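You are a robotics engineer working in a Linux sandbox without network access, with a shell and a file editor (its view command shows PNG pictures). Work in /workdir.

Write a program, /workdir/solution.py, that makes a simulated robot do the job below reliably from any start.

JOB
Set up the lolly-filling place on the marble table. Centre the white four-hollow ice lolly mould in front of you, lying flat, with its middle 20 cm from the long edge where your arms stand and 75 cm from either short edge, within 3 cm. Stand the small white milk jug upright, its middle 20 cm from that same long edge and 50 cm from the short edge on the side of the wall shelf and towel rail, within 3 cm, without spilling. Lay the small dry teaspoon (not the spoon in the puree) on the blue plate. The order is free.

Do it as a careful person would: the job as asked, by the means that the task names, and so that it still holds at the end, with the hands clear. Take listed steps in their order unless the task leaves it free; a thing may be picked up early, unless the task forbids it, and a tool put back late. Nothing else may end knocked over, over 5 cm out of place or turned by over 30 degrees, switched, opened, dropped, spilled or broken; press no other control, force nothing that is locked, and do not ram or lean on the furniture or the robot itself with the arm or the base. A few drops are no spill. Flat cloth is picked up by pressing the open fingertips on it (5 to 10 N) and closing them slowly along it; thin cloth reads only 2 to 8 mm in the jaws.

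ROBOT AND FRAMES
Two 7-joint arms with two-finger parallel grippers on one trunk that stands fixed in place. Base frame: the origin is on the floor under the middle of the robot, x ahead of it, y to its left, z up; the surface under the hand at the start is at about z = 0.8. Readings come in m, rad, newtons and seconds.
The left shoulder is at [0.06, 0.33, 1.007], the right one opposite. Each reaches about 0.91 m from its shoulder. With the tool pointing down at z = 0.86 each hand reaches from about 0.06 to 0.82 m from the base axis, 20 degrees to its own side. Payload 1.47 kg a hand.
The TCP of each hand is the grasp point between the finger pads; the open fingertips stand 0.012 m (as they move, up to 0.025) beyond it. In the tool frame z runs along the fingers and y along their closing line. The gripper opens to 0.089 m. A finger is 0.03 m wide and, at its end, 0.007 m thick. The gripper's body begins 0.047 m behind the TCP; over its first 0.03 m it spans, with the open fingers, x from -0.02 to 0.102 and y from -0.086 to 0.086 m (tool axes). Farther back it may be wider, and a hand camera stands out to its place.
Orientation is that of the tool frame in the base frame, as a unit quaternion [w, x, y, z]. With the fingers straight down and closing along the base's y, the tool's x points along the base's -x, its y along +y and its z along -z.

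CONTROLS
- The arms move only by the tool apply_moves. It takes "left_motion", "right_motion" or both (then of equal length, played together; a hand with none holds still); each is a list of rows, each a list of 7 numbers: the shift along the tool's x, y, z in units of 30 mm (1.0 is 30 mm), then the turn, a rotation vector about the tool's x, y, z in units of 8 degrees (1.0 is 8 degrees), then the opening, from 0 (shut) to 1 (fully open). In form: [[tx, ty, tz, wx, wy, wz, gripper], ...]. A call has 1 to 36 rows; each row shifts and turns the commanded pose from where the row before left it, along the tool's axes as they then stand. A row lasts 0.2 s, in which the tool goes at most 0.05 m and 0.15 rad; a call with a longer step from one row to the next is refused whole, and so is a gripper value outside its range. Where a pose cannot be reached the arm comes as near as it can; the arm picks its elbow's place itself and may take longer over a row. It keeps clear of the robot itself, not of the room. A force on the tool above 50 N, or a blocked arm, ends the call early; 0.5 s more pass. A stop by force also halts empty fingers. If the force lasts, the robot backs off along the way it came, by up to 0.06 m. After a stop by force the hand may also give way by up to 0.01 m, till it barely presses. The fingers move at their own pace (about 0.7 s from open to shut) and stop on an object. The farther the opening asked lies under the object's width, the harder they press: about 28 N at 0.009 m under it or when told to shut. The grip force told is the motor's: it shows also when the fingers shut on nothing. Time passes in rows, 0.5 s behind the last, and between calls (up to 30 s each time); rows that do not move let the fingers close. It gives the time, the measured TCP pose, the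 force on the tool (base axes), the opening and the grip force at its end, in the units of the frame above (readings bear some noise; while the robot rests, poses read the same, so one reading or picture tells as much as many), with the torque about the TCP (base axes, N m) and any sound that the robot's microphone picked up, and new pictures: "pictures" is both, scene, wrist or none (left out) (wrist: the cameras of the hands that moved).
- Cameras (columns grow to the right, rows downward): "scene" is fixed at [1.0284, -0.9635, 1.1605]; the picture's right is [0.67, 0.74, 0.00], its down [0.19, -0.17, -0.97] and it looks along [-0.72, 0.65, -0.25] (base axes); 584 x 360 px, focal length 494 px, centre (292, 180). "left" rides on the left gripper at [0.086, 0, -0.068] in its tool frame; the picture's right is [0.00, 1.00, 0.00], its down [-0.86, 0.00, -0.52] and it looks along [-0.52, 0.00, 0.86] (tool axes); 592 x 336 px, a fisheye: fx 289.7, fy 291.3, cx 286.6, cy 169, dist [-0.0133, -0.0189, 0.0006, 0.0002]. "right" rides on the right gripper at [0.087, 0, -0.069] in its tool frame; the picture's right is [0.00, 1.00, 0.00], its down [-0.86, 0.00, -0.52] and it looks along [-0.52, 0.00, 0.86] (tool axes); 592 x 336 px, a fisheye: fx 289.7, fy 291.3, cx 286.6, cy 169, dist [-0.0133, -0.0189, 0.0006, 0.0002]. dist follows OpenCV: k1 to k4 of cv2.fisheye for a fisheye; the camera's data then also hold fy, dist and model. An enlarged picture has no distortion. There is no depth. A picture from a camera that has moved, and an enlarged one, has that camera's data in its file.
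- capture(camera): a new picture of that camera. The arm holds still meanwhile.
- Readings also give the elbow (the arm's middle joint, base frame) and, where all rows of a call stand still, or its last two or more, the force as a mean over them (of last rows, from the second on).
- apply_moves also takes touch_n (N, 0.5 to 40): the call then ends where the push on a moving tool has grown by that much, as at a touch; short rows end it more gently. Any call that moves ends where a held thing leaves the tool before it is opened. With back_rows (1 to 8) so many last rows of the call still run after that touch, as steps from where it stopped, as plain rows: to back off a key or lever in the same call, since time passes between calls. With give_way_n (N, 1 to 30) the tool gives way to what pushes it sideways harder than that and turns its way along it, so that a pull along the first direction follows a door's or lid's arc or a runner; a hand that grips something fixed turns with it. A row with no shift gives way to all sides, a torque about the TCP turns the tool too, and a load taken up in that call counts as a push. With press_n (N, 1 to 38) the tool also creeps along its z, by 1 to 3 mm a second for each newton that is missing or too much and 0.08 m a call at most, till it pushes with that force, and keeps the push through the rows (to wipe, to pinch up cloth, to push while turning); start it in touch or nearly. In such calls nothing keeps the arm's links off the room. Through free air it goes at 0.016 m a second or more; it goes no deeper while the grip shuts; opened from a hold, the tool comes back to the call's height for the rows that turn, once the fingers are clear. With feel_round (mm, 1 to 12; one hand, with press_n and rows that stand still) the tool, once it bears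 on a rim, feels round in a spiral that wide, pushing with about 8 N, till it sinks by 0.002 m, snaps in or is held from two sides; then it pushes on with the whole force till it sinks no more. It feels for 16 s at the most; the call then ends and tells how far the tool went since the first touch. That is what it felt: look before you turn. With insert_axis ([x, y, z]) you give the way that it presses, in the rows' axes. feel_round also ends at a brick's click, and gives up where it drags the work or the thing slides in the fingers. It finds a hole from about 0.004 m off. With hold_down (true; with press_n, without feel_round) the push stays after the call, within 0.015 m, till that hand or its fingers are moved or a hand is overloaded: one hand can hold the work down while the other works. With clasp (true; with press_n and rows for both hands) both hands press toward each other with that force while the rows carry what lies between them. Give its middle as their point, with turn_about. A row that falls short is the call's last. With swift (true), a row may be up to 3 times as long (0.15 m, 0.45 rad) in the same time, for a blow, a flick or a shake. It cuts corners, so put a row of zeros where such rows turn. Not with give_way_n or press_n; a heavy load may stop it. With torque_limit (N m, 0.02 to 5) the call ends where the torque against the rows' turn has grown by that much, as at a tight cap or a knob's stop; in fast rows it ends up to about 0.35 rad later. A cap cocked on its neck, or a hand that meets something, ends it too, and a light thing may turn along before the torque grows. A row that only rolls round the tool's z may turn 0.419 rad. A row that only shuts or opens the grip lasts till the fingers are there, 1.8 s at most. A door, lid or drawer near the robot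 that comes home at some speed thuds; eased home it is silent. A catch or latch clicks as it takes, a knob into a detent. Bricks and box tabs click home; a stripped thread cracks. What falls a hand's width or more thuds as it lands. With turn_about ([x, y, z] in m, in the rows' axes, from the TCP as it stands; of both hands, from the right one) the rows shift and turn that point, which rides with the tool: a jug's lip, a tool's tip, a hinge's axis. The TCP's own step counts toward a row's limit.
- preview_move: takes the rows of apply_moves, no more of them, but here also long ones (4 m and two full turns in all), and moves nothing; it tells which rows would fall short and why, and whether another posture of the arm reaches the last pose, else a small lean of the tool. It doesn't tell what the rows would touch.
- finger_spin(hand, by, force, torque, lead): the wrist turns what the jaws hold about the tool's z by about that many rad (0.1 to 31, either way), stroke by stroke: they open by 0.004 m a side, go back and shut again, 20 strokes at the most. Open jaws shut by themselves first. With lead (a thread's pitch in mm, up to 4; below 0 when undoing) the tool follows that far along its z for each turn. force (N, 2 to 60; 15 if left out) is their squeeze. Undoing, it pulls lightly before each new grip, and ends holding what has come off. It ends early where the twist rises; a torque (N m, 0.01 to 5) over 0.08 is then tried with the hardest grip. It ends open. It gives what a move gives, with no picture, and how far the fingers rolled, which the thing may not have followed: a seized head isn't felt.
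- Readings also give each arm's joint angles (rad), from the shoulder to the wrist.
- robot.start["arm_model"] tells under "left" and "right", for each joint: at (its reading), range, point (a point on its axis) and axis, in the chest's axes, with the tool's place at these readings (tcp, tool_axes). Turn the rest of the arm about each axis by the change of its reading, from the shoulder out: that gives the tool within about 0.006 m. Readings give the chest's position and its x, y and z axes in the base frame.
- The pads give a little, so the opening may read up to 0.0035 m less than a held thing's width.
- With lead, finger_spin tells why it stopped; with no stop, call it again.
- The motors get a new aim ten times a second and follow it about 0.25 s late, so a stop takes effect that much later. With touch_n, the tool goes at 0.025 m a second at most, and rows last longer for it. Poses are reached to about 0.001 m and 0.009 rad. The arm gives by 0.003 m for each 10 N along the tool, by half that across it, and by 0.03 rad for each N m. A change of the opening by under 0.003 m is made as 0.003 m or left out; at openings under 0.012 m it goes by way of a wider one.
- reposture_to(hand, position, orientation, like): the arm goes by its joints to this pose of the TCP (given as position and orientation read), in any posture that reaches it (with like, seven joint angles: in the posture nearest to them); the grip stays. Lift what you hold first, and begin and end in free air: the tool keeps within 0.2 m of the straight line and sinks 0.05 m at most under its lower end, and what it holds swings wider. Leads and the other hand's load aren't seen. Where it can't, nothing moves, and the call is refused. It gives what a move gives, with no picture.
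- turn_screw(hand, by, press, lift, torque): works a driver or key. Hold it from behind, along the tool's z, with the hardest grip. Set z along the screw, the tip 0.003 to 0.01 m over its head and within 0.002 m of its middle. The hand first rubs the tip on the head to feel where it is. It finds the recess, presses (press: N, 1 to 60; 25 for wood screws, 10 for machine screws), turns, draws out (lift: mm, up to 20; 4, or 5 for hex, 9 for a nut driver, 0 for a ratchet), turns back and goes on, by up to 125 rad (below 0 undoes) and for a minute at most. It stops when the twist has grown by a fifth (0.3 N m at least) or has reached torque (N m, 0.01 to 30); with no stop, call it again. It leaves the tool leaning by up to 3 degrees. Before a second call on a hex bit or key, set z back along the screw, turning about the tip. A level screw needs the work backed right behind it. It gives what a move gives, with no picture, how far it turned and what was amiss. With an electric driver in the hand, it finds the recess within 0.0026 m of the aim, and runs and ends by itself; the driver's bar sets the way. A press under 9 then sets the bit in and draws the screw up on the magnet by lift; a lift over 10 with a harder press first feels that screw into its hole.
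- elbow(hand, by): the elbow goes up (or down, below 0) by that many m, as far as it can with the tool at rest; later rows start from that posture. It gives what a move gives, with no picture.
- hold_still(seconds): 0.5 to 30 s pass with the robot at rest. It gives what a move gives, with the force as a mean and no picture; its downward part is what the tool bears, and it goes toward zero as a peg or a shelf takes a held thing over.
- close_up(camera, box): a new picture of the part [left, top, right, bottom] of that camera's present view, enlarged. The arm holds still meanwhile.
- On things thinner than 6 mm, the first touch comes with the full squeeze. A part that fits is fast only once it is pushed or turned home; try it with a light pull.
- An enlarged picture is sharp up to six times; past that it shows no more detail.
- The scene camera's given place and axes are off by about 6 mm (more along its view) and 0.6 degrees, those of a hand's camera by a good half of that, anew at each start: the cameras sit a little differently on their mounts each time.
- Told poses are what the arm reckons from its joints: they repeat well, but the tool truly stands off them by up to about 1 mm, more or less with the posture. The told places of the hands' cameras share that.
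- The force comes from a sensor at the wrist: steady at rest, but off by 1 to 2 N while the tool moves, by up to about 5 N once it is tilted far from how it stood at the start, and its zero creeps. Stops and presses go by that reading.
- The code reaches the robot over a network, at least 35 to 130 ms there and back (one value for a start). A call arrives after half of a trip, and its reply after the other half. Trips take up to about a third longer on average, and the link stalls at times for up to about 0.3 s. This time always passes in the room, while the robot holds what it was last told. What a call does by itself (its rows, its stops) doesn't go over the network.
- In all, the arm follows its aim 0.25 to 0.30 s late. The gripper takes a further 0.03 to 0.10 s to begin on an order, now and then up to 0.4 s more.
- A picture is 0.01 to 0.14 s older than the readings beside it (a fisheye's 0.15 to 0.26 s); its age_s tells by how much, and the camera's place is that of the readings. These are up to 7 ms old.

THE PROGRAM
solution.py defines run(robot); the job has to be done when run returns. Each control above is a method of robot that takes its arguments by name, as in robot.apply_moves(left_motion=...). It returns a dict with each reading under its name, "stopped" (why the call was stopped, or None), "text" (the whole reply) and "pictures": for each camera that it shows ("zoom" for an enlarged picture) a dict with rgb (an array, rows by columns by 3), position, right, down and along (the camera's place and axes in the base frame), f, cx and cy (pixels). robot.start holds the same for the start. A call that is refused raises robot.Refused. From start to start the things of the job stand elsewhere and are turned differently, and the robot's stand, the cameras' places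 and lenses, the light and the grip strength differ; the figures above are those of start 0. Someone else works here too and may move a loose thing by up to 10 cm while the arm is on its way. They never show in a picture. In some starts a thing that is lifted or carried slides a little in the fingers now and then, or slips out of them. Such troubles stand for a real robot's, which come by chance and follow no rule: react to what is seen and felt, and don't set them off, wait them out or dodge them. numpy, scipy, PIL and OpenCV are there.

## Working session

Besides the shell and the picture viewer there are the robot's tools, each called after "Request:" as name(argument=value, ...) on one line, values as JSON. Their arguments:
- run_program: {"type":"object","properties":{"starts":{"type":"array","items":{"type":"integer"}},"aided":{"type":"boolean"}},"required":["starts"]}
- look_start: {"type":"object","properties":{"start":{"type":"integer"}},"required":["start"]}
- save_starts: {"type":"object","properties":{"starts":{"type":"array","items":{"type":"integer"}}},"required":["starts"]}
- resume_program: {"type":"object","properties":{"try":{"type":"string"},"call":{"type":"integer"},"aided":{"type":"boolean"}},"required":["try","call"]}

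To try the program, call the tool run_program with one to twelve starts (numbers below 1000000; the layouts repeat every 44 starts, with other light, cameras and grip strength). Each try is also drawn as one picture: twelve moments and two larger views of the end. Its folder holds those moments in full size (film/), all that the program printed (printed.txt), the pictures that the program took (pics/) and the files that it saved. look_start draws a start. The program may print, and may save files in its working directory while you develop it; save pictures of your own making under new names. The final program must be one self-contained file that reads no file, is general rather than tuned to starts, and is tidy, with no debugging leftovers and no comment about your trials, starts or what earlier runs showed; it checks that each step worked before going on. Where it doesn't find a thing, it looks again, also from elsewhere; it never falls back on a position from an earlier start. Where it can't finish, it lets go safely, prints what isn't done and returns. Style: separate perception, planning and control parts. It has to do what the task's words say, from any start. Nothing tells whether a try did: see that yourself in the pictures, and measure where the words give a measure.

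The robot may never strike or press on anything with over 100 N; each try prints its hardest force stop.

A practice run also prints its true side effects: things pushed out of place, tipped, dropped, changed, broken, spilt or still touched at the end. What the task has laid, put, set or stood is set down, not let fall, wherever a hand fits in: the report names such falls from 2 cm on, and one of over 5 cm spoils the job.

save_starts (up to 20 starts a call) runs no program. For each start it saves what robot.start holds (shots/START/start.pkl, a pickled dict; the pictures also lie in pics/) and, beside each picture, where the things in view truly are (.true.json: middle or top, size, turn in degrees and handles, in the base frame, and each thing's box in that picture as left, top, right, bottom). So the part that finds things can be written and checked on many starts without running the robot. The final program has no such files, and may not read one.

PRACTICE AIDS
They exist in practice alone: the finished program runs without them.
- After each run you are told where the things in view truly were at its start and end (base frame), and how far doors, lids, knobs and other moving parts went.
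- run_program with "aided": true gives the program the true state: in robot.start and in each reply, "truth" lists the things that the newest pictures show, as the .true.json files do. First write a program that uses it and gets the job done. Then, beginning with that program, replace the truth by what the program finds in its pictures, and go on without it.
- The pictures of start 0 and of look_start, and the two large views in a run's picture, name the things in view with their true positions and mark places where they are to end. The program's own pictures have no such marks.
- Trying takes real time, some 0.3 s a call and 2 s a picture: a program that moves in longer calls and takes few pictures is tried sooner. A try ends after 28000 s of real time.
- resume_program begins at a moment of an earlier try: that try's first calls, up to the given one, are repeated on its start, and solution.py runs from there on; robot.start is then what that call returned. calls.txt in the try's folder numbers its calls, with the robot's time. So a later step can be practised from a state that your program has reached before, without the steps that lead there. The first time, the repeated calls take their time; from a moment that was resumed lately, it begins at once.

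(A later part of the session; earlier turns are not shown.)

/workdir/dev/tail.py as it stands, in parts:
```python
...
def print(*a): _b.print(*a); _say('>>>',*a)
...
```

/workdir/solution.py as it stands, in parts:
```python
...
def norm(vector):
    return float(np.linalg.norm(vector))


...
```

```bash
cd /workdir && python3 - <<'EOF'
import numpy as np
R={32:((.7,.15),(.475,-.109),(.463,.148),(.479,.43)),33:((.6,.05),(.376,-.213),(.37,.049),(.379,.329)),34:((.7,.05),(.476,-.208),(.463,.049),(.478,.331)),
35:((.6,.15),(.377,-.108),(.364,.149),(.384,.43)),36:((.6,0),(.376,-.26),(.367,-.001),(.382,.28)),37:((.65,-.05),(.424,-.312),(.416,-.051),(.427,.226)),
38:((.65,0),(.424,-.263),(.415,0),(.433,.277)),39:((.7,.05),(.476,-.206),(.469,.049),(.48,.329)),40:((.6,.15),(.381,-.11),(.366,.151),(.382,.431)),
41:((.6,-.05),(.376,-.308),(.366,-.048),(.375,.232)),42:((.6,.1),(.376,-.16),(.365,.099),(.381,.382)),43:((.6,.1),(.375,-.159),(.366,.1),(.377,.376))}
for k,(t,j,m,s) in R.items():
    t=np.array(t); print(k,*[f'{n} {1000*np.linalg.norm(np.array(p)-t-o):.0f}mm' for n,p,o in (('jug',j,(-.22,-.25)),('mould',m,(-.22,0)),('spoon',s,(-.22,.28)))])
EOF
md5sum solution.py runs/033_start40/solution.py; for s in 39 40; do echo $s; tail -48 runs/033_start$s/calls.txt | head -36 | cut -c1-170; done; ls runs/033_start40/pics | grep png | tail -14
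```

```text
32 jug 10mm mould 17mm spoon 1mm
33 jug 14mm mould 10mm spoon 1mm
34 jug 9mm mould 17mm spoon 2mm
35 jug 9mm mould 16mm spoon 4mm
36 jug 11mm mould 13mm spoon 2mm
37 jug 13mm mould 14mm spoon 5mm
38 jug 14mm mould 15mm spoon 4mm
39 jug 7mm mould 11mm spoon 1mm
40 jug 10mm mould 14mm spoon 2mm
41 jug 9mm mould 14mm spoon 5mm
42 jug 11mm mould 15mm spoon 2mm
43 jug 10mm mould 14mm spoon 5mm
2ca5f35bc53f74c6a5de1216ef264490  solution.py
2ca5f35bc53f74c6a5de1216ef264490  runs/033_start40/solution.py
39
86 198.2 s apply_moves
87 200.2 s apply_moves
88 203.2 s apply_moves
89 203.3 s capture
90 208.4 s apply_moves
91 210.9 s apply_moves
92 211.0 s capture
93 213.6 s apply_moves
94 213.7 s capture
95 216.6 s apply_moves
96 216.6 s capture
97 220.5 s apply_moves
98 222.5 s apply_moves
99 224.2 s apply_moves
100 229.2 s apply_moves
101 233.3 s apply_moves
102 235.7 s apply_moves
103 237.7 s apply_moves
104 240.6 s apply_moves
105 240.7 s capture
106 243.5 s apply_moves
107 249.5 s apply_moves
108 249.5 s capture
109 252.1 s apply_moves
110 252.2 s capture
111 255.1 s apply_moves
112 255.1 s capture
113 259.0 s apply_moves
114 261.0 s apply_moves
115 262.8 s apply_moves
116 264.9 s apply_moves
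117 267.7 s apply_moves
118 269.5 s apply_moves
119 272.5 s apply_moves
120 272.6 s capture
121 275.3 s apply_moves
40
71 167.1 s apply_moves
72 170.1 s apply_moves
73 171.9 s apply_moves
74 174.8 s apply_moves
75 174.9 s capture
76 179.8 s apply_moves
77 179.8 s capture
78 182.2 s apply_moves
79 182.3 s capture
80 185.0 s apply_moves
81 185.1 s capture
82 188.9 s apply_moves
83 190.7 s apply_moves
84 192.5 s apply_moves
85 194.0 s apply_moves
86 195.2 s apply_moves
87 197.0 s apply_moves
88 199.8 s apply_moves
89 199.9 s capture
90 202.4 s apply_moves
91 202.5 s capture
92 205.1 s apply_moves
93 205.1 s capture
94 208.0 s apply_moves
95 208.1 s capture
96 212.0 s apply_moves
97 214.0 s apply_moves
98 215.8 s apply_moves
99 220.6 s apply_moves
100 225.4 s apply_moves
101 228.3 s apply_moves
102 230.3 s apply_moves
103 233.3 s apply_moves
104 233.4 s capture
105 238.4 s apply_moves
106 239.8 s elbow
084_left.png
094_left.png
097_left.png
099_left.png
101_left.png
110_left.png
113_left.png
115_left.png
117_left.png
128_left.png
133_right.png
137_right.png
140_left.png
143_left.png
```

View /workdir/runs/033_start40/film.png

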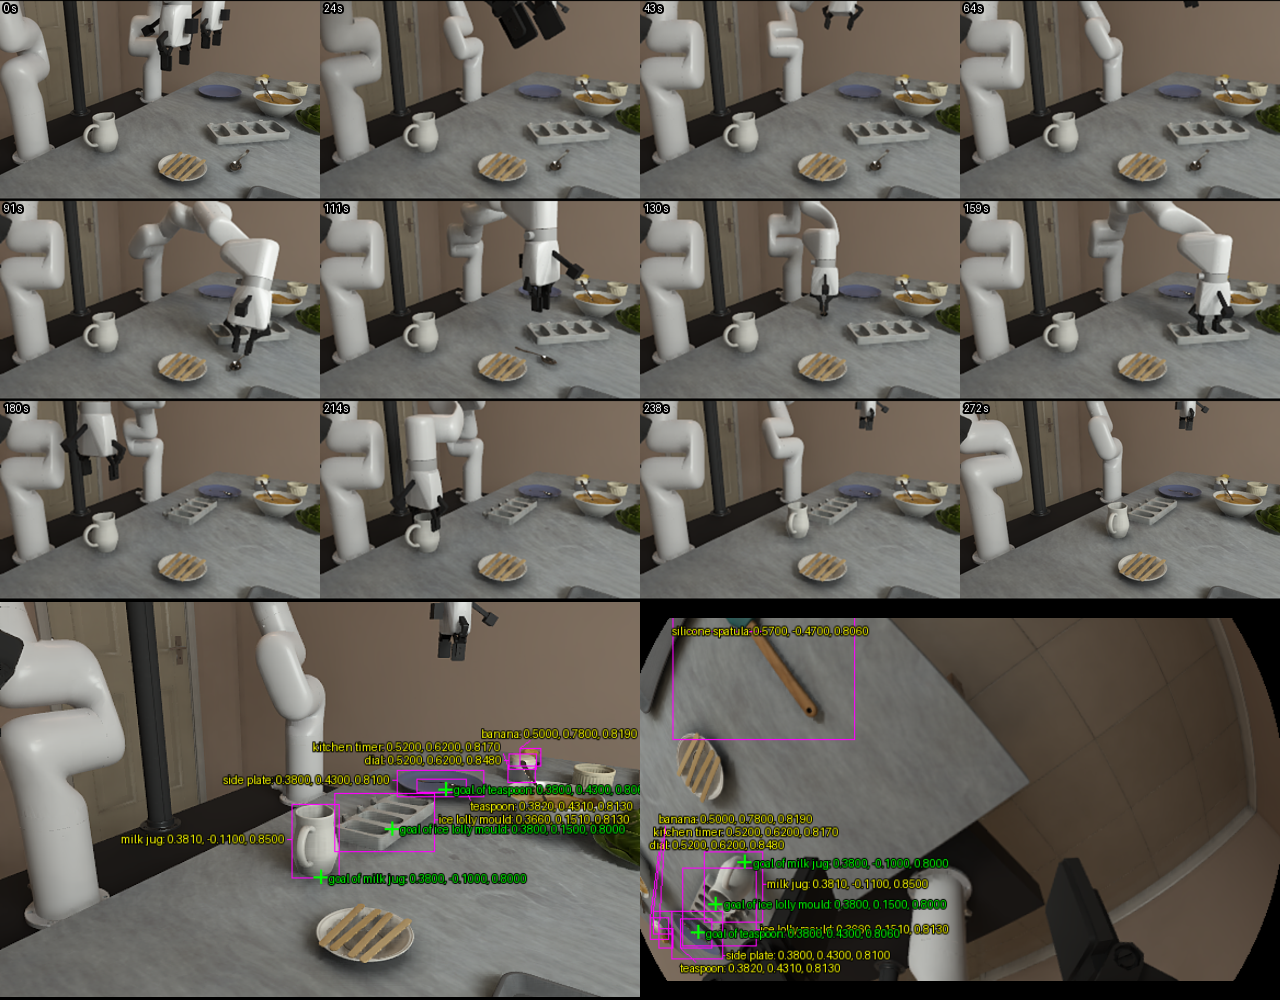

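View /workdir/runs/033_start39/film.png

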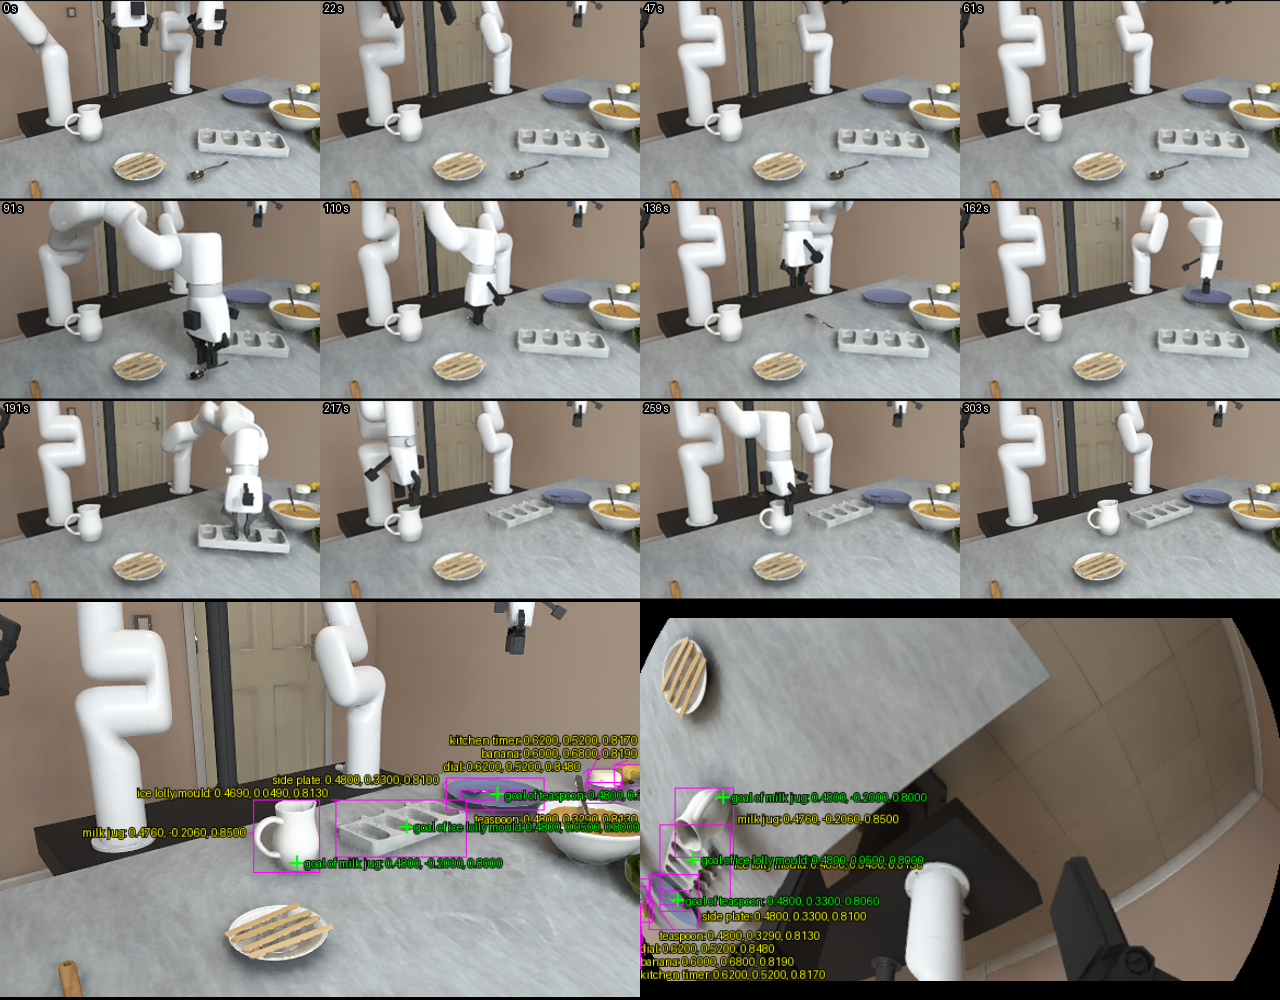

